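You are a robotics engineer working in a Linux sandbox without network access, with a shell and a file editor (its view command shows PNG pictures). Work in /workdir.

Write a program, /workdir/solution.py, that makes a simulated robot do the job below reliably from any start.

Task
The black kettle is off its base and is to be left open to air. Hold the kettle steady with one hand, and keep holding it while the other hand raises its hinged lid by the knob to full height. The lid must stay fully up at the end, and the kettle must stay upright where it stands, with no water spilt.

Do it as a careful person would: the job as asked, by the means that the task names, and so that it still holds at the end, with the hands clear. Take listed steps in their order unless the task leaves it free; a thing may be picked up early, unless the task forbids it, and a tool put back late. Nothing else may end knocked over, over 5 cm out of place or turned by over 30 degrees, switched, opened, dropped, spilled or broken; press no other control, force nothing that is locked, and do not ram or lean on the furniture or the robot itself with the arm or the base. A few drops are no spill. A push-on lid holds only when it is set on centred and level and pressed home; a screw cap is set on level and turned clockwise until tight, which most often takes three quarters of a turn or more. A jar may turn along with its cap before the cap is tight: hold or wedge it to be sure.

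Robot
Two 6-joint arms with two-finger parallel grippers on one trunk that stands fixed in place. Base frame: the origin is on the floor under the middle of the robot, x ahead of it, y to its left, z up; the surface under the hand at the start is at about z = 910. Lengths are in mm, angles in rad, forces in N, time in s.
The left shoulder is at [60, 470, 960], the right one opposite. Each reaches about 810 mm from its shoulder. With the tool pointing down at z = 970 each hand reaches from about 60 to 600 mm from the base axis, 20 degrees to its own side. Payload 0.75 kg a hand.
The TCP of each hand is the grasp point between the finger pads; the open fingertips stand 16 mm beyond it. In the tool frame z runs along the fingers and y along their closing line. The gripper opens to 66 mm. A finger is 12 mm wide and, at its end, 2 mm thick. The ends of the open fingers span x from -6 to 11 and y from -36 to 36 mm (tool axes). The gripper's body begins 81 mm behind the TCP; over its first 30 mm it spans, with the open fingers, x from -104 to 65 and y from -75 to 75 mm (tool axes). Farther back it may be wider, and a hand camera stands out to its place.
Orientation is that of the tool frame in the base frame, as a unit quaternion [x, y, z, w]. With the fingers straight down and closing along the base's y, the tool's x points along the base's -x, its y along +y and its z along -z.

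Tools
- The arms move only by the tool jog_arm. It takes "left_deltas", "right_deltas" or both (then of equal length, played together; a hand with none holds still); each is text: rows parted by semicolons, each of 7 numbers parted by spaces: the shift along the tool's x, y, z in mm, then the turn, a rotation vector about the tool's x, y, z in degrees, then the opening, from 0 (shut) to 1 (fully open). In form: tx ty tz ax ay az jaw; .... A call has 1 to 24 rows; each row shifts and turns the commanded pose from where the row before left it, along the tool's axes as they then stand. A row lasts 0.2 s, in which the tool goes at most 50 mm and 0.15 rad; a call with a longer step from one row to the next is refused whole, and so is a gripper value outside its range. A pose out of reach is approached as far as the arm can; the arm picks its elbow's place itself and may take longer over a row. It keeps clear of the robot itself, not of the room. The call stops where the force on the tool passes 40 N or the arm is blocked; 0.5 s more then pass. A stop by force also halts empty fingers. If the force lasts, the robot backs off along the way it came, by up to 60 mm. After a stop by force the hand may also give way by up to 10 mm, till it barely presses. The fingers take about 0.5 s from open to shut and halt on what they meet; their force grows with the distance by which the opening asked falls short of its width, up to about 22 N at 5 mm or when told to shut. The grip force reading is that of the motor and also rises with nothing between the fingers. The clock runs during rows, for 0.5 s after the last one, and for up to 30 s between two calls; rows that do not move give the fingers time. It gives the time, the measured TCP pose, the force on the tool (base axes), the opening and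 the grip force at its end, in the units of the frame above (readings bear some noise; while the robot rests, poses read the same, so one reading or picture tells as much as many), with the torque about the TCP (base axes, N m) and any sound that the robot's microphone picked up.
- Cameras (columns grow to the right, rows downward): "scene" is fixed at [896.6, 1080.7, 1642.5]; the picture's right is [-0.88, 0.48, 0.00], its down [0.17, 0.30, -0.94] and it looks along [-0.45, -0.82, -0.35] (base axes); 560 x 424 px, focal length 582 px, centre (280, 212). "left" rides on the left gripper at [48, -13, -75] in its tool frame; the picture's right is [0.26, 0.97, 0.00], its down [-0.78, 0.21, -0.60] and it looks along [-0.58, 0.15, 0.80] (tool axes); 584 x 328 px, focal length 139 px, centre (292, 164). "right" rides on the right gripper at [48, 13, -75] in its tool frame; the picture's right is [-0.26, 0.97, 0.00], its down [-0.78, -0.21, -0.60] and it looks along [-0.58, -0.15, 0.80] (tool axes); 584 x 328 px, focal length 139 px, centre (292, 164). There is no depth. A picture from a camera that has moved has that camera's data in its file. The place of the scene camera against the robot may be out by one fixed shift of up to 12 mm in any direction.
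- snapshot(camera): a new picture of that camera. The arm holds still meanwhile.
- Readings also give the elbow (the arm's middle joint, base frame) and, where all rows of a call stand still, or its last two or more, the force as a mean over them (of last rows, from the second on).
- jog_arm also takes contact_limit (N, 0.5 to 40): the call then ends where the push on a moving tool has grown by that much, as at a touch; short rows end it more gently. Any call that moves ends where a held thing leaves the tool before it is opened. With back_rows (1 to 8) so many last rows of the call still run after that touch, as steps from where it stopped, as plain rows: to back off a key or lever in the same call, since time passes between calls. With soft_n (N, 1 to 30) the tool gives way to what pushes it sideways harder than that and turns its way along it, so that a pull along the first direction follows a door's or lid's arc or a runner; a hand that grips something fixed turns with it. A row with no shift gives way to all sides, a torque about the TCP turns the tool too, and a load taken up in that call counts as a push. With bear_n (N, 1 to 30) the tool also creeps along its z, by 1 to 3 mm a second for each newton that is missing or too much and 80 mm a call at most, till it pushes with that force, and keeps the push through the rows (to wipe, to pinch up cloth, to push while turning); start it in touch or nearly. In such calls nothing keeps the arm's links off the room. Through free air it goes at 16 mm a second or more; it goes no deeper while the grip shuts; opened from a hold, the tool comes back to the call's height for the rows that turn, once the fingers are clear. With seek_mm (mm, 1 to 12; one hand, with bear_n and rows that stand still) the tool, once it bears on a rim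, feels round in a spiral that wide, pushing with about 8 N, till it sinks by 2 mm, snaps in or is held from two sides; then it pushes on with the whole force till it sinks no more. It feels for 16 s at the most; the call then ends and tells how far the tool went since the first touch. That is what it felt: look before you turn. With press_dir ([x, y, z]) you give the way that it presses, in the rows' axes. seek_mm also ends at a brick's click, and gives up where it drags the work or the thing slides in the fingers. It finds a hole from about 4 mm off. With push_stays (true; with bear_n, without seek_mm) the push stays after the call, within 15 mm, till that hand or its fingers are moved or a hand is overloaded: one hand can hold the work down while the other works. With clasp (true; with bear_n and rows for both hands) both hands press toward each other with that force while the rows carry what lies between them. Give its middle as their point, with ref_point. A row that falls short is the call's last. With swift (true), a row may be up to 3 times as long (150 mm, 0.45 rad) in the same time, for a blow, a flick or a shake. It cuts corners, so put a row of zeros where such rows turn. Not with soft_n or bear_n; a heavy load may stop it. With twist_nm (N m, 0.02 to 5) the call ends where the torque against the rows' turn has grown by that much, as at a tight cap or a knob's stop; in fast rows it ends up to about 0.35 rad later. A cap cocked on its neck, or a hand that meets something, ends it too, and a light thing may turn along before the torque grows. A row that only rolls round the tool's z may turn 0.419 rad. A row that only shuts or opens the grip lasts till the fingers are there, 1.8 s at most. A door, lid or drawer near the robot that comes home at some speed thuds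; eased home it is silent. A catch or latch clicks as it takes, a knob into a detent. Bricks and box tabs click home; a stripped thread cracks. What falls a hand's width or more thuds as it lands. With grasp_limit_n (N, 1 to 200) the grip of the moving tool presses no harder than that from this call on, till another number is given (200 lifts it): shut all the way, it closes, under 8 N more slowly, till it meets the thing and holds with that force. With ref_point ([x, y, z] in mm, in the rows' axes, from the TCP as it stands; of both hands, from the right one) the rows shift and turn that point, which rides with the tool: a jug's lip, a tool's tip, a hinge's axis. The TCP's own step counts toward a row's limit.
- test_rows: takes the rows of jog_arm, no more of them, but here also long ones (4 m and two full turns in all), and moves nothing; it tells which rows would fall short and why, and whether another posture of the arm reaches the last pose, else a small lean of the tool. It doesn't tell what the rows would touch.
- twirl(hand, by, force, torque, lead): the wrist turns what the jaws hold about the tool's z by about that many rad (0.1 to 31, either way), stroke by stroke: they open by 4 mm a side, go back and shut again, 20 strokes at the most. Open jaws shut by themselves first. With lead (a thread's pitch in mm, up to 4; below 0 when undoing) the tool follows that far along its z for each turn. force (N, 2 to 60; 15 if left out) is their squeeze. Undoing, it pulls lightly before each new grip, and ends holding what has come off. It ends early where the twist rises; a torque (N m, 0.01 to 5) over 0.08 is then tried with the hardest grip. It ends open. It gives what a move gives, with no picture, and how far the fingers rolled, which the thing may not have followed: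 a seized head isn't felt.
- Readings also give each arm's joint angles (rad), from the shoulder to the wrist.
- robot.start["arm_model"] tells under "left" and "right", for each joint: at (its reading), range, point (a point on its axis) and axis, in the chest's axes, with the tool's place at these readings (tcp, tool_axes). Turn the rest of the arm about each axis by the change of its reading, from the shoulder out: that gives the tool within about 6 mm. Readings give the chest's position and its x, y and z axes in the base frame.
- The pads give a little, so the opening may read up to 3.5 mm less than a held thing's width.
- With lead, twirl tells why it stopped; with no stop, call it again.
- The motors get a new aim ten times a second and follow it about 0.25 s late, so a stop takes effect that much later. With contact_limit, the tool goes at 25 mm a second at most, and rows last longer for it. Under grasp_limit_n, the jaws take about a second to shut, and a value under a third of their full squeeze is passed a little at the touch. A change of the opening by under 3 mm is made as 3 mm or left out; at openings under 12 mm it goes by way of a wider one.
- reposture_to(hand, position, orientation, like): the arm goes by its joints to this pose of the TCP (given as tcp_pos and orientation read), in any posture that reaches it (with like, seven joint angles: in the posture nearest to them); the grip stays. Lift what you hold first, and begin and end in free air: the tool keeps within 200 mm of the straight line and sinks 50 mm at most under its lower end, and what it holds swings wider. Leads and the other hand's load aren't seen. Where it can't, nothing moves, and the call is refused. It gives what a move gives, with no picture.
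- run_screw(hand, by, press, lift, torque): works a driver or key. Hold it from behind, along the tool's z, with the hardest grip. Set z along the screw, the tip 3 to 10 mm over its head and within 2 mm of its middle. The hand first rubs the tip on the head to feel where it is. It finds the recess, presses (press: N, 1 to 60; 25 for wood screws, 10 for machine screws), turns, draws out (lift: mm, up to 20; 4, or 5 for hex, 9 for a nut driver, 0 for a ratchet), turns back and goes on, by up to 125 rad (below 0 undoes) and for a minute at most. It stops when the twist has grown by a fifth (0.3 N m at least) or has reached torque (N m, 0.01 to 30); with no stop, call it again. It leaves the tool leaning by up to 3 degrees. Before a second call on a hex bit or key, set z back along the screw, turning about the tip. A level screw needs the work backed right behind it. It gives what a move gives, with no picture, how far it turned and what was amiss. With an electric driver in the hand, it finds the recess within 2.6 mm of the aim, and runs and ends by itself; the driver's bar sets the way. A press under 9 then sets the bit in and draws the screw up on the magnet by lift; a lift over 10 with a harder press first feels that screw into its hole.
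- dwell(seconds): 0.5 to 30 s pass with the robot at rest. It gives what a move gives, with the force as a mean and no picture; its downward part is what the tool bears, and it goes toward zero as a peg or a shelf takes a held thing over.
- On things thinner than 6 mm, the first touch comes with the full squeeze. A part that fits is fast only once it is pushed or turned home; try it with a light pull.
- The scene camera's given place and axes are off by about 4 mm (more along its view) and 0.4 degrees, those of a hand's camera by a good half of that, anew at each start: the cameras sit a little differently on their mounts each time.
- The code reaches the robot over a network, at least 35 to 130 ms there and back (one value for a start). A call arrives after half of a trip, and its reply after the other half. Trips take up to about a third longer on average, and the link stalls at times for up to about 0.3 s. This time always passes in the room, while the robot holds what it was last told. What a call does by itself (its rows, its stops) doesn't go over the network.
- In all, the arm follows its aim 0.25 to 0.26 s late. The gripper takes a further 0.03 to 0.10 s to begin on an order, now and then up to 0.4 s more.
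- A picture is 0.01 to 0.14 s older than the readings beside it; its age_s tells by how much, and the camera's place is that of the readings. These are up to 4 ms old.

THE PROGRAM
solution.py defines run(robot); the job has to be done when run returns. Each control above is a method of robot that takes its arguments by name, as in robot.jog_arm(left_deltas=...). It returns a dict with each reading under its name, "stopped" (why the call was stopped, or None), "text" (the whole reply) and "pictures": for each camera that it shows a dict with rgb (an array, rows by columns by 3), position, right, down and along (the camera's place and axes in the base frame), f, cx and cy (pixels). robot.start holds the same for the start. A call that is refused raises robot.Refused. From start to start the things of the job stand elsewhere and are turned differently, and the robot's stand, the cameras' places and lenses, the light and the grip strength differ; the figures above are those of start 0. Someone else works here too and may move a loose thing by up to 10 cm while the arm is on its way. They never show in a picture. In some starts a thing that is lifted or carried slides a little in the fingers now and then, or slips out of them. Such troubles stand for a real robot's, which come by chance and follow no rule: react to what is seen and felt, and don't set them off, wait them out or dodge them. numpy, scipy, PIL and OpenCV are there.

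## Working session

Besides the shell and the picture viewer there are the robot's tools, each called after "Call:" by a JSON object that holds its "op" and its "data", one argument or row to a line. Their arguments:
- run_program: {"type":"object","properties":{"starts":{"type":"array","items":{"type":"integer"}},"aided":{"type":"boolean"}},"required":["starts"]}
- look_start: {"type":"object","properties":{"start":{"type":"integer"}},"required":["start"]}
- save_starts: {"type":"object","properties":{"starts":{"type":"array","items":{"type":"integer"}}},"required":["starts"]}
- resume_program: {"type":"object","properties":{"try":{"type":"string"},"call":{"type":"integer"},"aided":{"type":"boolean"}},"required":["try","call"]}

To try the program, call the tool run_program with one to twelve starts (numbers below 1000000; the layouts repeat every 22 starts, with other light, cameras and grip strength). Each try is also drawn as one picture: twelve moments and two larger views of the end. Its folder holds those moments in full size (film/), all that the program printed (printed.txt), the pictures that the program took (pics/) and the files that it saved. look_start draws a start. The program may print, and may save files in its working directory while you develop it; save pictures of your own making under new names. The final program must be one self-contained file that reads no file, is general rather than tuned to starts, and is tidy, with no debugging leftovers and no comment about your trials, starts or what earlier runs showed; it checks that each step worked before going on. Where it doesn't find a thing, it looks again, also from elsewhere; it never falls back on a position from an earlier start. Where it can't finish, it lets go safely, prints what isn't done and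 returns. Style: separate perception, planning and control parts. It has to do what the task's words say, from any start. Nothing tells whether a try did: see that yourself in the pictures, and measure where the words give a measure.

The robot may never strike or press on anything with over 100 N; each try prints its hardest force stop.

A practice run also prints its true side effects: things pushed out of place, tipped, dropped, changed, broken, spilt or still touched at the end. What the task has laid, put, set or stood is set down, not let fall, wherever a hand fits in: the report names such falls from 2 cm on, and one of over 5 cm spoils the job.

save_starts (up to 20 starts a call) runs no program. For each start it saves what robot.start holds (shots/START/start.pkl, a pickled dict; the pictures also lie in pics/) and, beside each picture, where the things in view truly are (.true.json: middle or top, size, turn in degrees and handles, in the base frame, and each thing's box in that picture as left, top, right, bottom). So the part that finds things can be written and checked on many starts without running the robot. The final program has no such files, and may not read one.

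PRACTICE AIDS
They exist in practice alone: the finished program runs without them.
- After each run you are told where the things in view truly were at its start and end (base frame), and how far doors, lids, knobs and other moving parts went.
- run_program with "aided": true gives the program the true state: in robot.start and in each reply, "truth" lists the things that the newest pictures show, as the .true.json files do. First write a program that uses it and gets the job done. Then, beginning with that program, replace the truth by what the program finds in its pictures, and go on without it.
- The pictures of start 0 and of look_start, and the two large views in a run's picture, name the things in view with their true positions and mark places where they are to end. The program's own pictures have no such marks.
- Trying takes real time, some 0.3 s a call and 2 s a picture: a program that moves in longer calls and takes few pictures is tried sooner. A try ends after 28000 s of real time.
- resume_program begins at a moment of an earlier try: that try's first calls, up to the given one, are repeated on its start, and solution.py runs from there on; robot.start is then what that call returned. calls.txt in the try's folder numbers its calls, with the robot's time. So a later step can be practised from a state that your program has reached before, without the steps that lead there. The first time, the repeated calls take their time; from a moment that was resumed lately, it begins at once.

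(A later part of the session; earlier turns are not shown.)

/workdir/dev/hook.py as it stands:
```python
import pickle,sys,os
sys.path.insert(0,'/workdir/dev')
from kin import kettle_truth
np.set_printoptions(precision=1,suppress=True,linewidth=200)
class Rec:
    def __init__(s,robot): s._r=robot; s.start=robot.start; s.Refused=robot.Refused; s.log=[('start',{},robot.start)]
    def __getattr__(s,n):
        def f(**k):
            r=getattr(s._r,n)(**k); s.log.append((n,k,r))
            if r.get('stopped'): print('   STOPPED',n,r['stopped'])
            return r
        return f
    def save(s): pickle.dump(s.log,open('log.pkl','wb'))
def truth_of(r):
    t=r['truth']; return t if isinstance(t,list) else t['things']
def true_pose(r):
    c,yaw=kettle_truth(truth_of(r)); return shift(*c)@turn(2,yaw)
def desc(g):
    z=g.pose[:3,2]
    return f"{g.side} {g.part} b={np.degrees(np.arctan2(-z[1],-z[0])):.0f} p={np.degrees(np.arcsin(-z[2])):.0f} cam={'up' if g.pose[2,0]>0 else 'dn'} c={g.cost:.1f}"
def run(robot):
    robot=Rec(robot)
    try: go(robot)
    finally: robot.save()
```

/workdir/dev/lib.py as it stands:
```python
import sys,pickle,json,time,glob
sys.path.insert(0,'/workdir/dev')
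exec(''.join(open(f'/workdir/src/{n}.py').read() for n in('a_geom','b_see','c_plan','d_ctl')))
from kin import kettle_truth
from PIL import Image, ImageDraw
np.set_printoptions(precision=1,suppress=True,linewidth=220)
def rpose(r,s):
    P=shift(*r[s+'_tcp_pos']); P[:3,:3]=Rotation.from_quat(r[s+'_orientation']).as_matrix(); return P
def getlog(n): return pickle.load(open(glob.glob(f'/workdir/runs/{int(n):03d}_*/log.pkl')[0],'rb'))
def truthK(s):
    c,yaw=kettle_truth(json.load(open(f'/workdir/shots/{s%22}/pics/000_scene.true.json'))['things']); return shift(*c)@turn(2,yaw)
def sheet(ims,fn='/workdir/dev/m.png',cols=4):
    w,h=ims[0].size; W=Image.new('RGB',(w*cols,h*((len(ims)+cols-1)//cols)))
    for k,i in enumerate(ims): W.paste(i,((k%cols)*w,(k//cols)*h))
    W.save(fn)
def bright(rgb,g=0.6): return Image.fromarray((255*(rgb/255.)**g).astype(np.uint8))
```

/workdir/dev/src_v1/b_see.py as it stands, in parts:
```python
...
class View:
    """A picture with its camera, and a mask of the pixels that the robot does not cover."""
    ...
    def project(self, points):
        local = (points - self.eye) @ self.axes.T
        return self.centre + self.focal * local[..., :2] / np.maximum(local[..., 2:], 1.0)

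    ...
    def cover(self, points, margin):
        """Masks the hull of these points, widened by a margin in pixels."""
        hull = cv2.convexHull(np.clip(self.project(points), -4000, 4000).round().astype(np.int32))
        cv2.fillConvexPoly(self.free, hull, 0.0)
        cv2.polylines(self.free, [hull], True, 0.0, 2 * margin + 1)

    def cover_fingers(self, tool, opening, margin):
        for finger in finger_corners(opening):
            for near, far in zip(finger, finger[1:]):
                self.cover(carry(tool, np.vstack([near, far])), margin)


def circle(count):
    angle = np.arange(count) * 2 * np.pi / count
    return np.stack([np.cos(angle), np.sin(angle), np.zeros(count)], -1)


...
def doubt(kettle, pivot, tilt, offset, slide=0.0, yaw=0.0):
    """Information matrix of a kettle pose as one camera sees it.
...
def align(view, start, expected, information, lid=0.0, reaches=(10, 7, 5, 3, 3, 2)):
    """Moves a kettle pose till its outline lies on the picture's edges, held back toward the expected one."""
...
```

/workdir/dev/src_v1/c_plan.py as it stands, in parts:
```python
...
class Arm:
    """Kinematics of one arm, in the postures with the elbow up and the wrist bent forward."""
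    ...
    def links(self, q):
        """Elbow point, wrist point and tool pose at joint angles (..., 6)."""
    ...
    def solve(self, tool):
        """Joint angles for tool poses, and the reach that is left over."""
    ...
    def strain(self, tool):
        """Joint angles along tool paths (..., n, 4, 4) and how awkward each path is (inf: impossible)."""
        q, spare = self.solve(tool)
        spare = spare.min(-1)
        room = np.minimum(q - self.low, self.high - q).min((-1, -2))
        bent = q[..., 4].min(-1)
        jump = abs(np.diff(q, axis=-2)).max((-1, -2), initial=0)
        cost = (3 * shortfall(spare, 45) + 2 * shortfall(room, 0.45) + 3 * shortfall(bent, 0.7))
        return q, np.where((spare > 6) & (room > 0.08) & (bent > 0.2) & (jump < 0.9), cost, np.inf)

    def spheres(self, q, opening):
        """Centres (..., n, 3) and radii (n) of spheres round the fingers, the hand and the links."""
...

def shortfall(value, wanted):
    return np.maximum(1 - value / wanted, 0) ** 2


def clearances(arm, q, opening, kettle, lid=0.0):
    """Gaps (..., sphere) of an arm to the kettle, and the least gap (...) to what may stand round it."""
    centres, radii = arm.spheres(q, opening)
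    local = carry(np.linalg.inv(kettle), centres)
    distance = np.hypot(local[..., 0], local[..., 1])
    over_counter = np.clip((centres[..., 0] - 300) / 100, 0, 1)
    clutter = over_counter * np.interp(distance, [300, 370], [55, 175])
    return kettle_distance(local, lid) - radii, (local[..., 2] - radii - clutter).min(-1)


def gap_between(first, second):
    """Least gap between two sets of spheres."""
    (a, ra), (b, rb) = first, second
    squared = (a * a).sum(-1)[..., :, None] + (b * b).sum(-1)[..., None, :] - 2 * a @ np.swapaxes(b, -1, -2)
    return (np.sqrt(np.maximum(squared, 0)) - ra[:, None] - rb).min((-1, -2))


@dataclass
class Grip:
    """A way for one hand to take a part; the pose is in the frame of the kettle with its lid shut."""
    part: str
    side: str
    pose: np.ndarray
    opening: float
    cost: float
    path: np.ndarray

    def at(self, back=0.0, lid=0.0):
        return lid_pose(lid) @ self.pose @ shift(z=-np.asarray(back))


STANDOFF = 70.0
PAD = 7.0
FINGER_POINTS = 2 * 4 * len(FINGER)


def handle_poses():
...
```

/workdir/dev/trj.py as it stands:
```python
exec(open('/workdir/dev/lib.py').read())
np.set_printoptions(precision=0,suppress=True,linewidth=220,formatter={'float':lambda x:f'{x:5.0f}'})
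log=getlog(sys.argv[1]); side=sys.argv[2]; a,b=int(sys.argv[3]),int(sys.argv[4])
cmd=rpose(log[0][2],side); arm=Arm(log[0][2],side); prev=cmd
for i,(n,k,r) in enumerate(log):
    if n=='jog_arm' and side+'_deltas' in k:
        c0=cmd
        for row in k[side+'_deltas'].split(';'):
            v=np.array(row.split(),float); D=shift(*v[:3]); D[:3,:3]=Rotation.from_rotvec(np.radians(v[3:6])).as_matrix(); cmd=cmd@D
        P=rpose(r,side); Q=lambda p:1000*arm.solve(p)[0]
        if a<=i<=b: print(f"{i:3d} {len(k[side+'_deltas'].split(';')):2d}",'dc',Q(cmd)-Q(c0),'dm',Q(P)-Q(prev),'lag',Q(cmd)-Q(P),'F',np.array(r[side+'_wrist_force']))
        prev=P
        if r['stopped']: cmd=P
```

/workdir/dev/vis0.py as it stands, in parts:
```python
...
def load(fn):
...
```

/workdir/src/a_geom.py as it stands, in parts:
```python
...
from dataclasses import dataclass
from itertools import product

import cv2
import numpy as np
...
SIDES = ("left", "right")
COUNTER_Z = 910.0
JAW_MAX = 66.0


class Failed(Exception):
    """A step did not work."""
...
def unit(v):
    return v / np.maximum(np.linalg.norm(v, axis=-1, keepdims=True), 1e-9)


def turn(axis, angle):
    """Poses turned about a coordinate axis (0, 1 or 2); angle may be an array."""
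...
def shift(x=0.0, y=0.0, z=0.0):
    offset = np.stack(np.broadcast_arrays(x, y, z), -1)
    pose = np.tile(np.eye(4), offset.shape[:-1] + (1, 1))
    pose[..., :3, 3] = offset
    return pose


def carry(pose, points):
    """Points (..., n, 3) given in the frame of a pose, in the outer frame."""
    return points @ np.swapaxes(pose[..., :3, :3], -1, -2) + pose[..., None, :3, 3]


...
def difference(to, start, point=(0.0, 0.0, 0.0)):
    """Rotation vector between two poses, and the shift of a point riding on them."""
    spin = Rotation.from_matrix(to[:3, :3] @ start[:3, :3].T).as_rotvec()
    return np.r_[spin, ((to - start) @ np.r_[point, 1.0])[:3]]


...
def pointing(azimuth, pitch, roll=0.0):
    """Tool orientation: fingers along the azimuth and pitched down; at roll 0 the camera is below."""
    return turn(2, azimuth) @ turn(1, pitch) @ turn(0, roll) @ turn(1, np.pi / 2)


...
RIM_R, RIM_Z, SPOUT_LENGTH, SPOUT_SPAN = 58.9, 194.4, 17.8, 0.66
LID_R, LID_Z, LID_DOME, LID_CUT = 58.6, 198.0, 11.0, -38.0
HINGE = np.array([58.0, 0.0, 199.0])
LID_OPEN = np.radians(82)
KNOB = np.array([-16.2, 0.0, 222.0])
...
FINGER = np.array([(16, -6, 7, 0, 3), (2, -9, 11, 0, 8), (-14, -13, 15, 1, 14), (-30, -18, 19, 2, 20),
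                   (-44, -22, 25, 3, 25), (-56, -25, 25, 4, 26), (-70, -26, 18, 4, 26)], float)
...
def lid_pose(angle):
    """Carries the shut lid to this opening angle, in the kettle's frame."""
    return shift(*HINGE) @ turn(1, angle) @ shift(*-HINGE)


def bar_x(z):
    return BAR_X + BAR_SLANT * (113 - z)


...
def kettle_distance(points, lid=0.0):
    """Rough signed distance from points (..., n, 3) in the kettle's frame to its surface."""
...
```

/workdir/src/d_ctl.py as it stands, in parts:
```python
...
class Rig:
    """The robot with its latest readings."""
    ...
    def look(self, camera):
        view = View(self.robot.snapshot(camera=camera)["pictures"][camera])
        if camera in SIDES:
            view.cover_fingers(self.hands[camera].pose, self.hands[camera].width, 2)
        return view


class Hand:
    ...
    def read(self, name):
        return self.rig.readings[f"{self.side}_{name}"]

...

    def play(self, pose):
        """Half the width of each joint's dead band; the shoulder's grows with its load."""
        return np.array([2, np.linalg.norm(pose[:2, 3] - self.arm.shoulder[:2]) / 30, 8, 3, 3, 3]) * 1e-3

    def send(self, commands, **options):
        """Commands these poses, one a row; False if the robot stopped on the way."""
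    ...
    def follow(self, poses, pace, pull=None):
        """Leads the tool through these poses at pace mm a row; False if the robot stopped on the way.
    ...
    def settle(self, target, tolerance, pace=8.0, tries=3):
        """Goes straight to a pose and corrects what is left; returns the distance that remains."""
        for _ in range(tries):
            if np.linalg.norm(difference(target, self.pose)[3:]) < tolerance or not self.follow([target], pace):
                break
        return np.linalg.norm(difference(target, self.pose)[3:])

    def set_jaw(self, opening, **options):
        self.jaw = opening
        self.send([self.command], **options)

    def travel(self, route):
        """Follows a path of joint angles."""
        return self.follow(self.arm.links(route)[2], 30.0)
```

```bash
cd /workdir; python dev/trj.py 11 right 0 62 | cut -c1-150
```

```text
  1 20 dc [ 1042   447  -506  -126  -451  1809] dm [ 1044   445  -494  -135  -446  1801] lag [   -1     2   -12     9    -5     7] F [   -7   -14   -1
  2  1 dc [    0     0     0     0     0     0] dm [    1     5    -8    -1     3     3] lag [   -2    -3    -5    10    -8     5] F [   -8   -14   -1
  3  3 dc [  -32   118  -119    30   -19   -23] dm [  -23   117  -119    23   -15   -11] lag [  -11    -3    -5    16   -12    -7] F [  -10   -15   -1
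  4  1 dc [   -6   -39    23     2    -7    -9] dm [   -8    -8    17     7   -15   -13] lag [   -9   -34     1    12    -4    -3] F [   10    18    1
  5  1 dc [    5    21   -25   -11    14    10] dm [   -0    -1   -11    -2     6     6] lag [   -3   -12   -12     3     4     2] F [   -6   -10   -1
  7  2 dc [   21   -49   157   -39  -173   -20] dm [   25   -29   145   -48  -167    -9] lag [   -7   -32    -1    12    -2    -9] F [   11    18    1
  8  1 dc [   -9    -1   -20    15     0    -5] dm [   -5    -1   -14    10     4    -2] lag [  -11   -32    -7    17    -6   -13] F [   -1    -1    -
  9  1 dc [   -0    -0    26    -2    -4    -3] dm [   -3     1    10     3    -5   -12] lag [   -8   -33    10    11    -4    -4] F [    9    16    1
 11  2 dc [    1    59    29   -11   -53    21] dm [   -1    25    33    -6   -45    15] lag [   -7     1     6     6   -12     2] F [    1     1     
 12  1 dc [    3   -11   -20    -1    -8    -0] dm [    0    -0    -1    -3   -12     3] lag [   -4   -10   -13     9    -9    -1] F [   -5    -9    -
 13  1 dc [    2    -9    -3     6     9    -7] dm [    1     2   -15     2    10    -5] lag [   -3   -21    -2    13    -9    -4] F [   -4    -8   -1
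 15  1 dc [    0     0     0     0     0     0] dm [    1    -0    -1     1    -1    -3] lag [   -4   -21    -1    12    -8    -1] F [    3     6     
 17  1 dc [    2    20    26    -6   -13    15] dm [    2     0    20    -4   -18    17] lag [   -4    -2     6    10    -4    -3] F [    1     0     
 18  2 dc [    7   -81    75    -6   -23    11] dm [    7   -41    65    -7   -13    10] lag [   -3   -42    16    10   -13    -2] F [   11    18    1
 19  9 dc [   -7   -12   100    -4   -92    12] dm [   -2   -16   104    -1   -93     9] lag [   -8   -39    11     7   -13     1] F [   10    18     
 20  4 dc [    9    39  -117     5   101   -17] dm [    6     4  -100     2    92   -12] lag [   -5    -4    -6    10    -4    -5] F [   -8   -15   -1
 21  1 dc [  -10    21   -16     3    -7    -0] dm [   -7    19   -13     6     0    -4] lag [   -8    -1    -8     7   -11    -1] F [   -9   -13    -
 22  1 dc [    2     2    -2    -8    -5     8] dm [    0     4    -7   -15   -11     9] lag [   -6    -4    -4    14    -5    -2] F [   -4    -9    -
 23  1 dc [    1   -22    20    16    14   -10] dm [    2     0     7    13    10    -0] lag [   -7   -26    10    16    -1   -12] F [    7    10     
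 24  8 dc [   -5   -24    88   -14   -91    13] dm [   -4   -12    91   -10   -84     5] lag [   -8   -38     7    11    -8    -5] F [   10    18     
 25  4 dc [    5    41  -118    12   101   -21] dm [    4     3  -100     9    92   -17] lag [   -7    -0   -11    14     2    -8] F [   -8   -16   -1
 26  1 dc [   -5    22   -16    -3    -9     9] dm [   -1    21   -17     2     2     3] lag [  -11     1   -10     9   -10    -1] F [   -9   -15    -
 27  1 dc [   -2     1     6    -8    -7     1] dm [   -3     2    -2    -7    -8     4] lag [   -9    -1    -2     8    -8    -4] F [   -1    -2     
 28  1 dc [    3   -16    14     9     6    -7] dm [   -0    -1     7     9    -2    -8] lag [   -6   -17     5     8    -1    -2] F [    5     9     
 29  8 dc [   -2   -29    88   -16   -82    21] dm [    4   -32    79   -17   -80    25] lag [  -11   -14    13     9    -4    -7] F [    9    13    1
 30  2 dc [    4    41  -119    10   102   -18] dm [   -0    27   -94     9    96   -20] lag [   -7     1   -11    10     2    -5] F [  -10   -15   -1
 31  1 dc [   -4    20   -12     3   -12    -4] dm [   -0    22   -19     1     3    -1] lag [  -11    -1    -4    12   -13    -8] F [   -9   -14    -
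 32  1 dc [   -3   -23    23     2    -9    -2] dm [   -3     0     7     1    -7     0] lag [  -10   -24    13    13   -15   -11] F [    7    12     
 33  1 dc [    1   -17     1     1    -2    -3] dm [    0    -4    11     0    -8    -8] lag [  -10   -38     2    14    -8    -6] F [    4     8    -
 34  8 dc [   -3    -7    82    -8   -77    23] dm [   -1   -36    84    -3   -90    23] lag [  -12    -9     1     8     5    -6] F [    8    15    1
 36  2 dc [    6    42  -120    10   102   -19] dm [    1    30   -98     4   100   -20] lag [   -6     3   -21    14     7    -5] F [  -10   -16   -1
 37  1 dc [   -2    23   -19     1     4    -1] dm [   -0    23   -21     3     4     0] lag [   -8     4   -20    12     7    -7] F [  -10   -16   -1
 38  9 dc [   -5   -45   112   -12   -90    16] dm [   -3   -29    83    -6   -83    15] lag [  -10   -12    10     5     0    -5] F [    8    15    1
 39  2 dc [    3    47  -126    12   104   -21] dm [   -0    33   -98     6    97   -20] lag [   -6     2   -18    11     7    -6] F [  -10   -16   -1
 40  1 dc [    2    13    -7    -1   -13     2] dm [    2    15   -19    -4     1     0] lag [   -7    -1    -6    14    -7    -4] F [   -2    -5    -
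 41  1 dc [   -3   -29    28     4    -8     1] dm [    1    -1    22     5   -12     4] lag [  -10   -30     0    13    -3    -7] F [   11    17    1
 42  1 dc [   -3   -12   -26    -3    10    -5] dm [   -6    -7   -13     4     8   -10] lag [   -7   -34   -13     5    -1    -3] F [   -0     1    -
 43 10 dc [    3    -6   115   -14   -95    24] dm [    1   -26   100   -20  -101    30] lag [   -5   -14     2    12     4    -9] F [    8    14    1
 44  2 dc [   -5    48  -129    15   105   -26] dm [   -0    28  -102    11    96   -23] lag [  -10     6   -24    16    13   -12] F [  -10   -15   -1
 45  1 dc [    3    19   -17     5     8    -4] dm [    2    25   -29     3    22    -5] lag [   -8     0   -12    18    -0   -11] F [   -9   -17   -1
 46  8 dc [   -5   -53   123    -3  -105    19] dm [   -5   -28    95     4   -97    12] lag [   -8   -25    16    12    -8    -4] F [   10    17    1
 47  3 dc [    5    52  -134     6   107   -21] dm [    1    25  -102     8    95   -20] lag [   -4     2   -16    10     4    -5] F [  -10   -18   -1
 48  1 dc [    2    14    -9   -12    -6    12] dm [    3    15   -12    -7     1    12] lag [   -4     1   -13     5    -3    -4] F [  -10   -17   -1
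 49  9 dc [   -7   -50   118    -4   -93     6] dm [    2   -29    91   -11   -89     6] lag [  -12   -20    14    12    -7    -3] F [    7    17    1
 50  2 dc [    5    51  -133     9   108   -17] dm [    0    31  -103     4    91    -7] lag [   -7     1   -16    17     9   -13] F [  -10   -17   -1
 51  1 dc [   -5    14   -11     8     3    -7] dm [   -4    19   -19    12    10    -9] lag [   -9    -4    -8    13     2   -12] F [  -11   -16   -1
 52  1 dc [   -1   -41    24   -10   -13     4] dm [    1    -4     8    -4    -5    -0] lag [  -10   -42     8     7    -5    -7] F [   12    21    1
 53  1 dc [   -2    -1    -1     1    -2     5] dm [   -2    -1     0     1     1    -2] lag [  -10   -42     7     7    -8    -0] F [   -0     0    -
 54  8 dc [   -2   -14   102    -5   -90    16] dm [   -3   -35   100    -0   -99    15] lag [   -9   -20     9     2     1     0] F [    9    16    1
 56  2 dc [    6    51  -133     5   107   -20] dm [    5    34  -114    -5   106    -6] lag [   -8    -4   -10    12     2   -13] F [  -10   -17   -1
 57  1 dc [   -6    18   -13    11    -1    -8] dm [   -4    21   -21    11     6   -12] lag [  -10    -7    -2    12    -5   -10] F [  -12   -17   -1
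 58  9 dc [   -2   -55   127   -15  -100    21] dm [   -1   -35   111   -11  -102    15] lag [  -11   -27    14     8    -3    -3] F [   10    19    1
 59  3 dc [    3    53  -136    11   109   -21] dm [   -2    27  -105     6    98   -19] lag [   -5    -0   -16    13     8    -5] F [  -10   -18   -1
 60  1 dc [    5    23   -26     1     7    10] dm [    3    26   -31     2    13     1] lag [   -3    -3   -11    12     3     5] F [  -10   -18   -1
 61  8 dc [   -6   -56   128   -10  -101    15] dm [   -0   -27   104    -6   -94    22] lag [   -9   -32    13     8    -4    -3] F [   11    20    1
 62  3 dc [    7    58  -144     9   112   -18] dm [    1    28  -118     4   103   -14] lag [   -4    -2   -13    13     6    -7] F [  -11   -20   -1
```

```bash
cd /workdir; python - <<'EOF'
p='/workdir/src/c_plan.py'; s=open(p).read()
head=s[:s.index('def shortfall(')]
tail='''def shortfall(value, wanted):
    return np.maximum(1 - value / wanted, 0) ** 2


def local_spheres(arm, q, opening, kettle):
    """An arm's spheres in the kettle's frame."""
    centres, radii = arm.spheres(q, opening)
    return carry(np.linalg.inv(kettle), centres), radii


def headroom(spheres, kettle):
    """Least gap of an arm to the counter and to what may stand on it round the kettle."""
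    centres, radii = spheres
    over_counter = np.clip((carry(kettle, centres)[..., 0] - 300) / 100, 0, 1)
    clutter = over_counter * np.interp(np.hypot(centres[..., 0], centres[..., 1]), [300, 370], [55, 175])
    return (centres[..., 2] - radii - clutter).min(-1)


def gap_between(first, second):
    """Least gap between two arms' spheres; all but the fingers count a little larger."""
    (a, ra), (b, rb) = first, second
    ra, rb = ra + 5 * (ra > 0), rb + 5 * (rb > 0)
    squared = (a * a).sum(-1)[..., :, None] + (b * b).sum(-1)[..., None, :] - 2 * a @ np.swapaxes(b, -1, -2)
    return (np.sqrt(np.maximum(squared, 0)) - ra[:, None] - rb).min((-1, -2))


def handle_poses():
    """The fingers close across the handle's upright bar."""
    for z, bearing, pitch, roll in product((118, 138), range(-110, 111, 10), (10, 22, 35, 48), (0, 180)):
        pose = shift(bar_x(z), 0, z) @ pointing(*np.radians([bearing + 180, pitch, roll])) @ shift(z=-2)
        yield pose, 0.6 * (bearing / 100) ** 2 + 0.3 * (pitch / 48) ** 2


def spout_poses():
    """One finger lies under the spout, the other on the wall behind it, in the gap before the lid."""
    for pitch, slant, roll in product((40, 48, 56, 64), range(-40, 41, 10), (90, -90)):
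        pose = (shift(*SPOUT_WALL) @ pointing(0, np.radians(pitch)) @ shift(x=SPOUT_WIDTH / 2)
                @ turn(2, np.radians(roll)) @ turn(1, np.radians(slant)) @ shift(z=-7))
        yield pose, 2.5 + (slant / 30) ** 2 + ((pitch - 50) / 20) ** 2


def knob_poses():
    """The fingers lie low over the lid and close on the knob's sides."""
    for bearing, pitch, roll in product(range(0, 360, 5), (9, 14, 20, 26, 33, 40), (0, 180)):
        pose = (shift(*KNOB) @ shift(z=1.5) @ pointing(*np.radians([bearing + 180, pitch, roll]))
                @ shift(z=-1 - 0.3 * max(pitch - 24, 0)))
        yield pose, 0.5 * ((pitch - 22) / 15) ** 2


@dataclass(frozen=True)
class Part:
    """A part to take: its grip poses, the opening to come with, the least gap of the
    fingers on the way, and the range of openings that show that it is held."""
    name: str
    poses: Callable
    opening: float
    finger_gap: float
    widths: tuple


HANDLE_PART = Part("handle", handle_poses, 50.0, 6.0, (14.0, 30.0))
SPOUT_PART = Part("spout", spout_poses, 36.0, -np.inf, (12.0, 31.0))
KNOB_PART = Part("knob", knob_poses, 42.0, 0.5, (18.0, 28.0))
HOVER, STANDOFF = 150.0, 70.0
FINGER_POINTS = 2 * 4 * len(FINGER)


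@dataclass
class Grip:
    """A way for one hand to take a part, in the frame of the kettle with its lid shut."""
    part: Part
    side: str
    pose: np.ndarray
    cost: float
    joints: np.ndarray
    swept: tuple

    def at(self, back=0.0, lid=0.0):
        """The tool's pose this far back from the grip; on the knob it goes with the lid."""
        return lid_pose(lid if self.part is KNOB_PART else 0.0) @ self.pose @ shift(z=-back)

    @property
    def holding(self):
        return self.swept[0][-1], self.swept[1]


def grips(arm, kettle, part, keep=30):
    """The best ways for an arm to come to a part of the kettle and to work it."""
    poses, costs = map(np.array, zip(*part.poses()))
    stages = [(back, 0.0) for back in (STANDOFF, 45, 25, 12, 0)]
    if part is KNOB_PART:
        stages += [(0, lid) for lid in np.linspace(0, LID_OPEN, 9)[1:]]
        stages += [(back, LID_OPEN) for back in (20, 45, STANDOFF)]
    backs, lids = np.array(stages, float).T
    q, strain = arm.strain(kettle @ lid_pose(lids) @ poses[:, None] @ shift(z=-backs))
    possible = np.isfinite(strain)
    poses, q, costs = poses[possible], q[possible], (costs + strain)[possible]
    centres, radii = local_spheres(arm, q, part.opening, kettle)
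    gaps = kettle_distance(centres, lids) - radii
    fingers = gaps[..., :FINGER_POINTS].min((1, 2)) - part.finger_gap
    rest, around = gaps[..., FINGER_POINTS:].min((1, 2)), headroom((centres, radii), kettle).min(1)
    costs += shortfall(fingers, 4) + 2 * shortfall(rest, 30) + shortfall(around, 25)
    costs[(fingers < 0) | (rest < 9) | (around < 0)] = np.inf
    return [Grip(part, arm.side, poses[i], costs[i], q[i, 0], (centres[i], radii))
            for i in np.argsort(costs)[:keep] if np.isfinite(costs[i])]


def crowding(hold, lift):
    """What it costs that the lifting hand comes near the holding one (inf: too near)."""
    gap = gap_between(hold.holding, lift.swept).min()
    return 4 * shortfall(gap, 50) if gap > 6 else np.inf


def plan_job(arms, kettle):
    """The best pair of a hold (on the handle, else on the spout) and a grip on the knob."""
    best, least = None, np.inf
    for holder, lifter in (SIDES, SIDES[::-1]):
        holds = grips(arms[holder], kettle, HANDLE_PART) + grips(arms[holder], kettle, SPOUT_PART)
        lifts = grips(arms[lifter], kettle, KNOB_PART)
        for hold, lift in sorted(product(holds, lifts), key=lambda pair: pair[0].cost + pair[1].cost):
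            if hold.cost + lift.cost >= least:
                break
            cost = hold.cost + lift.cost + crowding(hold, lift)
            if cost < least:
                best, least = (hold, lift), cost
    if best is None:
        raise Failed("no pair of grips reaches the kettle where it stands")
    return best


'''
open(p,'w').write(head+tail)
p='/workdir/src/a_geom.py'; s=open(p).read()
s=s.replace("from itertools import product\n","from itertools import product\nfrom typing import Callable\n")
s=s.replace("LID_R, LID_Z,","SPOUT_WALL, SPOUT_WIDTH = np.array([-55.0, 0.0, 194.0]), 22.0\nLID_R, LID_Z,",1)
open(p,'w').write(s)
p='/workdir/dev/hook.py'; s=open(p).read()
s=s.replace("{g.part} b=","{g.part.name} b=")
open(p,'w').write(s)
EOF
cat > dev/t6.py <<'EOF'
exec(open('/workdir/dev/lib.py').read())
exec(open('/workdir/dev/hook.py').read())
st=pickle.load(open('/workdir/shots/0/start.pkl','rb')); arms={s:Arm(st,s) for s in SIDES}
def spare(g,K): 
    return min(arms[g.side].solve(K@g.at(0,l))[1] for l in np.linspace(0,LID_OPEN,9))
for s in range(22):
    K=truthK(s); t=time.time()
    try:
        h,l=plan_job(arms,K); print(s,desc(h),f'sp={spare(h,K):.0f} |',desc(l),f'sp={spare(l,K):.0f} gap {gap_between(h.holding,l.swept).min():.0f} t={time.time()-t:.2f}')
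    except Failed: print(s,'none')
EOF
python dev/t6.py
```

```text
0 left spout b=-180 p=48 cam=dn c=2.5 sp=111 | right knob b=-60 p=26 cam=up c=0.6 sp=82 gap 10 t=0.62
1 right spout b=-180 p=48 cam=dn c=2.5 sp=60 | left knob b=65 p=14 cam=up c=0.8 sp=39 gap 10 t=0.39
2 left spout b=-167 p=39 cam=up c=2.9 sp=41 | right knob b=-85 p=14 cam=up c=0.2 sp=76 gap 10 t=0.53
3 right handle b=-0 p=10 cam=dn c=0.0 sp=291 | left knob b=-115 p=20 cam=up c=0.0 sp=60 gap 69 t=0.27
4 left handle b=-30 p=10 cam=dn c=0.1 sp=310 | right knob b=65 p=20 cam=up c=0.1 sp=52 gap 47 t=0.24
5 right handle b=-90 p=10 cam=dn c=1.0 sp=27 | left knob b=70 p=14 cam=up c=0.3 sp=56 gap 51 t=0.17
6 left handle b=-50 p=10 cam=up c=0.2 sp=65 | right knob b=65 p=20 cam=up c=0.0 sp=142 gap 51 t=0.25
7 right spout b=-180 p=48 cam=dn c=2.5 sp=182 | left knob b=75 p=9 cam=up c=2.8 sp=14 gap 8 t=0.19
8 right handle b=40 p=10 cam=dn c=0.1 sp=71 | left knob b=-65 p=20 cam=up c=0.1 sp=39 gap 50 t=0.25
9 right spout b=-167 p=39 cam=dn c=2.9 sp=39 | left knob b=65 p=20 cam=up c=0.0 sp=55 gap 12 t=0.42
10 right spout b=-180 p=48 cam=dn c=2.5 sp=94 | left knob b=65 p=20 cam=up c=0.0 sp=45 gap 10 t=0.59
11 right handle b=-100 p=10 cam=dn c=4.6 sp=7 | left knob b=65 p=20 cam=up c=0.0 sp=65 gap 51 t=0.60
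12 left handle b=-10 p=10 cam=dn c=0.0 sp=215 | right knob b=75 p=14 cam=up c=0.2 sp=50 gap 42 t=0.20
13 left handle b=-10 p=10 cam=dn c=0.0 sp=232 | right knob b=75 p=20 cam=up c=0.0 sp=106 gap 50 t=0.23
14 right handle b=40 p=10 cam=dn c=0.1 sp=120 | left knob b=-60 p=14 cam=up c=0.4 sp=36 gap 42 t=0.22
15 right spout b=-180 p=48 cam=dn c=2.5 sp=80 | left knob b=60 p=20 cam=up c=0.1 sp=66 gap 11 t=0.60
16 right spout b=-180 p=48 cam=dn c=2.5 sp=103 | left knob b=60 p=20 cam=up c=0.2 sp=132 gap 11 t=0.64
17 right handle b=-0 p=10 cam=dn c=0.0 sp=271 | left knob b=-70 p=14 cam=up c=0.2 sp=40 gap 43 t=0.47
18 left handle b=-10 p=10 cam=dn c=0.0 sp=213 | right knob b=70 p=20 cam=up c=0.0 sp=107 gap 45 t=0.22
19 right spout b=-180 p=48 cam=dn c=2.5 sp=115 | left knob b=60 p=20 cam=up c=0.1 sp=64 gap 11 t=0.59
20 left spout b=-180 p=40 cam=dn c=2.8 sp=54 | right knob b=-60 p=20 cam=up c=0.2 sp=116 gap 12 t=0.58
21 right spout b=-180 p=48 cam=dn c=2.5 sp=65 | left knob b=60 p=20 cam=up c=0.4 sp=138 gap 11 t=0.63
```

```bash
cd /workdir; python - <<'EOF'
exec(open('/workdir/dev/lib.py').read())
ims=[]
for s in (0,3,6,8,14,20):
    st=pickle.load(open(f'/workdir/shots/{s}/start.pkl','rb'))
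    p=st['pictures']['scene']; v=View(p); im=bright(p['rgb'],0.7); d=ImageDraw.Draw(im)
    for x,y in ((0,0),(-100,0),(100,0)):
        px=v.project(np.array([[x,y,z] for z in (900,1100,1300,1500)],float))
        for u in px: d.ellipse([u[0]-2,u[1]-2,u[0]+2,u[1]+2],fill={0:'red',-100:'blue',100:'lime'}[x])
    d.text((3,3),f"{s} {np.round(v.eye)}",fill='red'); ims.append(im)
sheet(ims,cols=3)
EOF
```

```text
(no output)
```

View /workdir/dev/m.png

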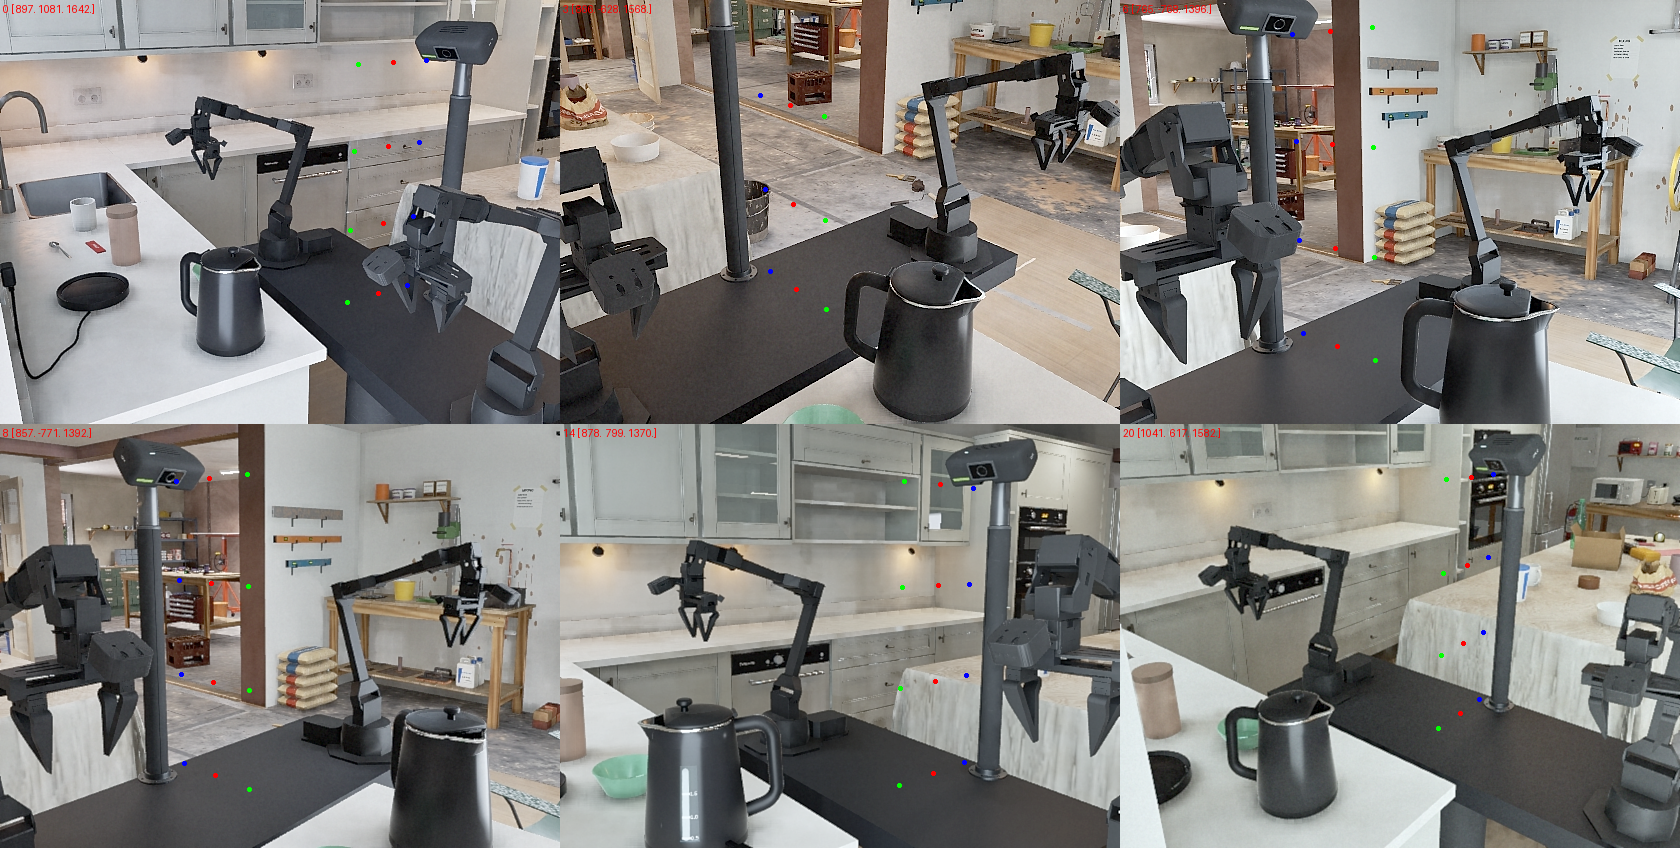

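```bash
cd /workdir; python - <<'EOF'
p='/workdir/src/c_plan.py'; s=open(p).read()
s=s.replace("cost = (3 * shortfall(spare, 45)","cost = (7 * shortfall(spare, 50)")
s=s.replace("yield pose, 2.5 + (slant","yield pose, 1.0 + (slant")
s=s.replace('''    """Least gap of an arm to the counter and to what may stand on it round the kettle."""
    centres, radii = spheres
    over_counter = np.clip((carry(kettle, centres)[..., 0] - 300) / 100, 0, 1)
    clutter = over_counter * np.interp(np.hypot(centres[..., 0], centres[..., 1]), [300, 370], [55, 175])
    return (centres[..., 2] - radii - clutter).min(-1)
''','''    """Least gap of an arm to the robot's mast, to the counter and to what may stand round the kettle."""
    centres, radii = spheres
    x, y, _ = np.moveaxis(carry(kettle, centres), -1, 0)
    clutter = np.interp(np.hypot(centres[..., 0], centres[..., 1]), [300, 370], [55, 175])
    above = centres[..., 2] - clutter * np.clip((x - 300) / 100, 0, 1)
    return (np.minimum(above, np.hypot(x - MAST_X, y) - MAST_R) - radii).min(-1)
''')
s=s.replace('''    joints: np.ndarray
    swept''','''    swept''').replace("costs[i], q[i, 0], (centres","costs[i], (centres")
s=s.replace('''    return best


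''','''    return best


def revise(arm, grip, kettle, partner):
    """The best grip near a planned one, for the kettle as this hand's camera sees it."""
    def cost(other):
        pair = (partner, other) if grip.part is KNOB_PART else (other, partner)
        return other.cost + crowding(*pair) + np.linalg.norm(difference(other.pose, grip.pose)[:3])

    best = min(grips(arm, kettle, grip.part), key=cost, default=None)
    if best is None or not np.isfinite(cost(best)):
        raise Failed(f"the {grip.side} hand cannot reach the {grip.part.name}")
    return best


def hover_pose(arm, grip, kettle, lid):
    """A pose on the way to a grip, as far back as there is room for, to look at the kettle from."""
    poses = kettle @ np.array([grip.at(back, lid) for back in np.linspace(HOVER, STANDOFF, 5)])
    q, strain = arm.strain(poses[:, None])
    free = np.isfinite(strain) & (headroom(local_spheres(arm, q[:, 0], JAW_MAX, kettle), kettle) > 15)
    return poses[np.argmax(free) if free.any() else -1]


def lookout_pose(arm, target, distance):
    """A pose above everything on the counter, with the hand's camera turned toward a place."""
    toward = target[:2] - arm.shoulder[:2]
    radius = np.clip(np.linalg.norm(toward) - distance, 220, 430)
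    place = arm.shoulder[:2] + radius * unit(toward)
    return shift(*place, COUNTER_Z + 290) @ pointing(np.arctan2(toward[1], toward[0]), np.radians(78))


def plan_route(arm, start, goal, opening, kettle, lid, other):
    """Tool poses from one pose to another that keep clear of the kettle and of the other arm's spheres."""
    def detours(pose):
        poses = [shift(z=up) @ pose @ shift(z=-back) for up, back in product((0, 70, 150), (0, 60, 130))]
        q, strain = arm.strain(np.array(poses)[:, None])
        strain[0] = 0
        return q[np.isfinite(strain), 0]

    first, last = detours(start), detours(goal)
    paths = np.array([np.vstack([np.linspace(first[0], a, 4)[1:], np.linspace(a, b, 17)[1:],
                                 np.linspace(b, last[0], 4)[1:]]) for a, b in product(first, last)])
    centres, radii = spheres = local_spheres(arm, paths, opening, kettle)
    to_kettle = (kettle_distance(centres, lid) - radii).min(-1)
    to_rest = np.minimum(gap_between(arm.spheres(paths, opening), other), headroom(spheres, kettle) + 20)
    gaps = np.minimum(to_kettle, to_rest).min(1)
    length = abs(np.diff(paths, axis=1) * [1, 1, 1, 0.3, 0.3, 0.1]).sum((1, 2))
    best = np.argmin(8 * shortfall(gaps, 60) + 3 * shortfall(to_kettle, 130).mean(1) + 0.3 * length)
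    if gaps[best] < 5:
        raise Failed(f"the {arm.side} hand has no free way")
    moving = abs(np.diff(paths[best], axis=0, prepend=first[:1])).max(1) > 0
    return arm.links(paths[best][moving])[2]


''')
open(p,'w').write(s)
p='/workdir/src/a_geom.py'; s=open(p).read()
s=s.replace("JAW_MAX = 66.0\n","MAST_X, MAST_R = -210.0, 50.0\nJAW_MAX = 66.0\n")
open(p,'w').write(s)
p='/workdir/src/b_see.py'; s=open(p).read()
s=s.replace('''

def circle(count):''','''
    def cover_spheres(self, centres, radii):
        ball = unit(np.array(list(product((-1, -0.4, 0.4, 1), repeat=3))))
        for centre, radius in zip(centres, radii):
            if (centre - self.eye) @ self.axes[2] > radius:
                self.cover(centre + (radius + 8) * ball, 1)


def circle(count):''',1)
open(p,'w').write(s)
p='/workdir/src/d_ctl.py'; s=open(p).read()
s=s.replace('''        if camera in SIDES:
            view.cover_fingers(self.hands[camera].pose, self.hands[camera].width, 2)
        return view
''','''        for side, hand in self.hands.items():
            view.cover_fingers(hand.pose, hand.width, 2)
            if side != camera:
                view.cover_spheres(*hand.spheres)
        return view

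    def other(self, hand):
        return self.hands[SIDES[hand.side == SIDES[0]]]
''')
s=s.replace('''    def play(self''','''    @property
    def spheres(self):
        return self.arm.spheres(self.joints, self.width)

    def play(self''')
s=s[:s.index("    def travel(")]
s+='''    def travel(self, goal, kettle, lid):
        """Goes to a pose by a free way."""
        route = plan_route(self.arm, self.pose, goal, self.jaw, kettle, lid, self.rig.other(self).spheres)
        if len(route) and not self.follow(route, 30.0):
            raise Failed(f"the {self.side} arm was stopped on its way")


'''
open(p,'w').write(s)
EOF
cat > dev/exp6.py <<'EOF'
def go(robot):
    rig=Rig(robot); K=true_pose(robot.start)
    def tr():
        r=robot.snapshot(camera='scene'); T=truth_of(r)
        l=[x for x in T if x['name']=='kettle lid']; k=[x for x in T if x['name']=='kettle']
        return (l[0]['now'] if l else None, (k[0]['centre'],k[0]['yaw'],k[0]['tilt']) if k else None)
    def look(cam,tag):
        v=rig.look(cam); robot.log[-1][2]['tag']=tag; return v
    G=np.array([450,-20.])
    for h in rig.hands.values():
        h.follow([lookout_pose(h.arm,G,300)],30)
    for cam in ('left','right','scene'): look(cam,'survey')
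    try: K=true_pose(robot.log[-1][2])
    except Exception as e: print('no truth',e)
    hold,lift=plan_job(rig.arms,K); print(desc(hold),'|',desc(lift))
    def take(g,partner):
        h=rig.hands[g.side]
        h.travel(hover_pose(h.arm,g,K,0),K,0)
        v=look(g.side,'hover')
        E=align(v,K,K,doubt(K,h.pose[:3,3],3.5,4),reaches=(16,16,14,10,7,5,3,3,2))
        d=difference(E,K,g.pose[:3,3]); print('hover update',np.degrees(d[:3]),d[3:])
        g=revise(h.arm,g,E,partner); print(desc(g))
        h.travel(E@g.at(STANDOFF),E,0)
        for back in (STANDOFF,25,0):
            if back==25: h.set_jaw(g.part.opening)
            left=h.settle(E@g.at(back),3 if back else 2,tries=1 if back else 3)
            v=look(g.side,f'b{back:.0f}')
            E2=align(v,E,E,doubt(E,h.pose[:3,3],1.5,3 if back==STANDOFF else 2),reaches=(10,7,5,3,2) if back==STANDOFF else (7,5,3,2))
            d=difference(E2,E,g.pose[:3,3]); print(back,'left',round(left,1),'update',np.degrees(d[:3]),d[3:],'sag',1000*h.sag,h.read('wrist_force')); E=E2
        h.settle(E@g.at(0),2,tries=2)
        p=h.pose; print('err',(np.linalg.inv(E@g.at(0))@p)[:3,3]); h.set_jaw(0); h.send([h.command]*2)
        print('closed',h.width,h.read('finger_force'),(np.linalg.inv(p)@h.pose)[:3,3],tr()); look(g.side,'closed')
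        return h,E,g
    hh,Eh,hold=take(hold,lift)
    lh,El,lift=take(lift,hold)
    grip=np.linalg.inv(El)@lh.pose
    for a in (6,15,25,35,45,55,65,74,80,84,88):
        T=El@lid_pose(np.radians(a))@grip
        ok=lh.follow([T],5,pull=np.zeros(3))
        p=carry(np.linalg.inv(El)@lh.pose@np.linalg.inv(grip),KNOB[None])[0]-HINGE
        print(a,'ang',round(np.degrees(np.arctan2(p[2],-p[0])-np.arctan2(23,74.2)),1),'r',round(np.hypot(p[0],p[2]),1),'v',round(p[1],1),'w',lh.width,'F',np.array(lh.read('wrist_force'))@K[:3,:3],hh.width,tr() if a in(6,45,80,88) else '')
        if a in(45,88): look('left',f'arc{a}'); look('right',f'arc{a}')
        if not ok: break
    lh.set_jaw(lift.part.opening)
    lh.follow([lh.pose@shift(z=-STANDOFF)],10); lh.set_jaw(JAW_MAX); print('back',tr()); look(lift.side,'back'); look(hold.side,'held')
    lh.travel(lookout_pose(lh.arm,K[:3,3],300),K,LID_OPEN); look(lift.side,'watch')
    hh.set_jaw(hold.part.opening); hh.follow([hh.pose@shift(z=-STANDOFF)],10); hh.set_jaw(JAW_MAX); look(hold.side,'back')
    hh.travel(lookout_pose(hh.arm,K[:3,3],300),K,LID_OPEN)
    for cam in ('left','right','scene'): look(cam,'end')
EOF
bash dev/mk.sh dev/exp6.py
cat > dev/t7.py <<'EOF'
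exec(open('/workdir/dev/lib.py').read())
exec(open('/workdir/dev/hook.py').read())
st=pickle.load(open('/workdir/shots/0/start.pkl','rb')); arms={s:Arm(st,s) for s in SIDES}
def chk(arm,R,K,lid,other):
    q,sp=arm.solve(R); c,r=sp_=local_spheres(arm,q,66,K)
    return f"n{len(R)} k{(kettle_distance(c,lid)-r).min():.0f} o{gap_between(arm.spheres(q,66),other).min():.0f} h{headroom(sp_,K).min():.0f}"
for s in range(22):
    K=truthK(s); t=time.time()
    h,l=plan_job(arms,K); P={x:lookout_pose(arms[x],np.array([450,-20.]),300) for x in SIDES}
    sph=lambda x:arms[x].spheres(arms[x].solve(P[x])[0],66)
    out=[]
    for g,o in ((h,l),(l,h)):
        A=arms[g.side]; H=hover_pose(A,g,K,0)
        R=plan_route(A,P[g.side],H,66,K,0,sph(o.side)); out.append(f"back{np.linalg.norm(H[:3,3]-(K@g.pose)[:3,3]):.0f} "+chk(A,R,K,0,sph(o.side))); P[g.side]=K@g.at(0)
    for g,o in ((l,h),(h,l)):
        A=arms[g.side]; H=lookout_pose(A,K[:3,3],300)
        R=plan_route(A,K@g.at(STANDOFF,LID_OPEN),H,66,K,LID_OPEN,sph(o.side)); out.append(chk(A,R,K,LID_OPEN,sph(o.side))); P[g.side]=H
    print(s,h.part.name,' | '.join(out),f't={time.time()-t:.1f}')
print(arms['left'].solve(lookout_pose(arms['left'],np.array([450,-20.]),300)))
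EOF
python dev/t7.py
```

```text
0 spout back150 n16 k135 o302 h170 | back150 n16 k99 o119 h170 | n19 k70 o173 h92 | n19 k74 o258 h168 t=0.9
1 spout back150 n19 k134 o274 h150 | back150 n19 k86 o117 h161 | n19 k51 o142 h89 | n19 k74 o239 h151 t=0.4
2 spout back150 n16 k134 o264 h157 | back150 n19 k90 o67 h160 | n19 k59 o156 h167 | n19 k96 o266 h153 t=0.6
3 handle back150 n19 k125 o282 h92 | back150 n16 k96 o207 h149 | n19 k73 o121 h168 | n19 k72 o273 h134 t=0.5
4 handle back150 n16 k91 o295 h92 | back150 n16 k93 o166 h165 | n19 k67 o108 h152 | n19 k66 o283 h133 t=0.5
5 handle back150 n19 k78 o262 h25 | back150 n19 k87 o145 h121 | n22 k37 o111 h4 | n19 k58 o290 h57 t=0.4
6 handle back150 n19 k97 o135 h51 | back150 n19 k93 o101 h149 | n19 k55 o111 h137 | n19 k94 o151 h59 t=0.5
7 spout back150 n16 k133 o306 h166 | back150 n19 k83 o108 h119 | n19 k52 o156 h100 | n19 k95 o228 h164 t=0.4
8 handle back150 n16 k90 o135 h92 | back150 n22 k86 o86 h113 | n19 k48 o68 h46 | n19 k93 o138 h105 t=0.5
9 spout back150 n16 k137 o185 h165 | back150 n19 k93 o111 h128 | n19 k62 o110 h39 | n19 k82 o217 h155 t=0.7
10 spout back150 n16 k135 o207 h169 | back150 n16 k92 o83 h149 | n19 k67 o95 h38 | n19 k74 o178 h166 t=0.8
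11 spout back150 n16 k129 o200 h168 | back150 n19 k92 o123 h130 | n19 k66 o89 h24 | n19 k74 o181 h166 t=0.8
12 handle back110 n19 k90 o291 h29 | back150 n19 k88 o149 h165 | n19 k62 o107 h145 | n19 k59 o256 h89 t=0.4
13 handle back150 n16 k98 o276 h19 | back150 n19 k94 o174 h169 | n19 k61 o82 h113 | n19 k71 o307 h115 t=0.4
14 handle back150 n19 k128 o136 h92 | back150 n19 k85 o81 h92 | n19 k47 o84 h27 | n19 k72 o132 h133 t=0.5
15 spout back150 n16 k135 o167 h164 | back150 n19 k92 o111 h130 | n19 k65 o86 h24 | n19 k74 o179 h161 t=0.8
16 spout back150 n16 k135 o207 h169 | back150 n19 k92 o123 h170 | n19 k67 o142 h73 | n19 k74 o232 h167 t=0.9
17 handle back150 n16 k99 o282 h37 | back150 n19 k87 o153 h156 | n19 k60 o94 h131 | n19 k69 o288 h109 t=0.6
18 handle back110 n19 k90 o272 h29 | back150 n19 k93 o167 h165 | n22 k32 o71 h103 | n19 k73 o288 h109 t=0.4
19 spout back150 n16 k134 o215 h169 | back150 n19 k92 o123 h130 | n19 k66 o106 h25 | n19 k74 o196 h168 t=1.0
20 spout back150 n16 k133 o248 h165 | back150 n19 k92 o129 h164 | n19 k67 o155 h47 | n19 k81 o242 h156 t=0.8
21 spout back150 n16 k135 o194 h165 | back150 n19 k92 o121 h170 | n19 k67 o151 h90 | n19 k96 o244 h162 t=1.0
(array([-0.9, -0.1,  1.3,  0. ,  1.8, -0. ]), np.float64(85.64977345862269))
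```

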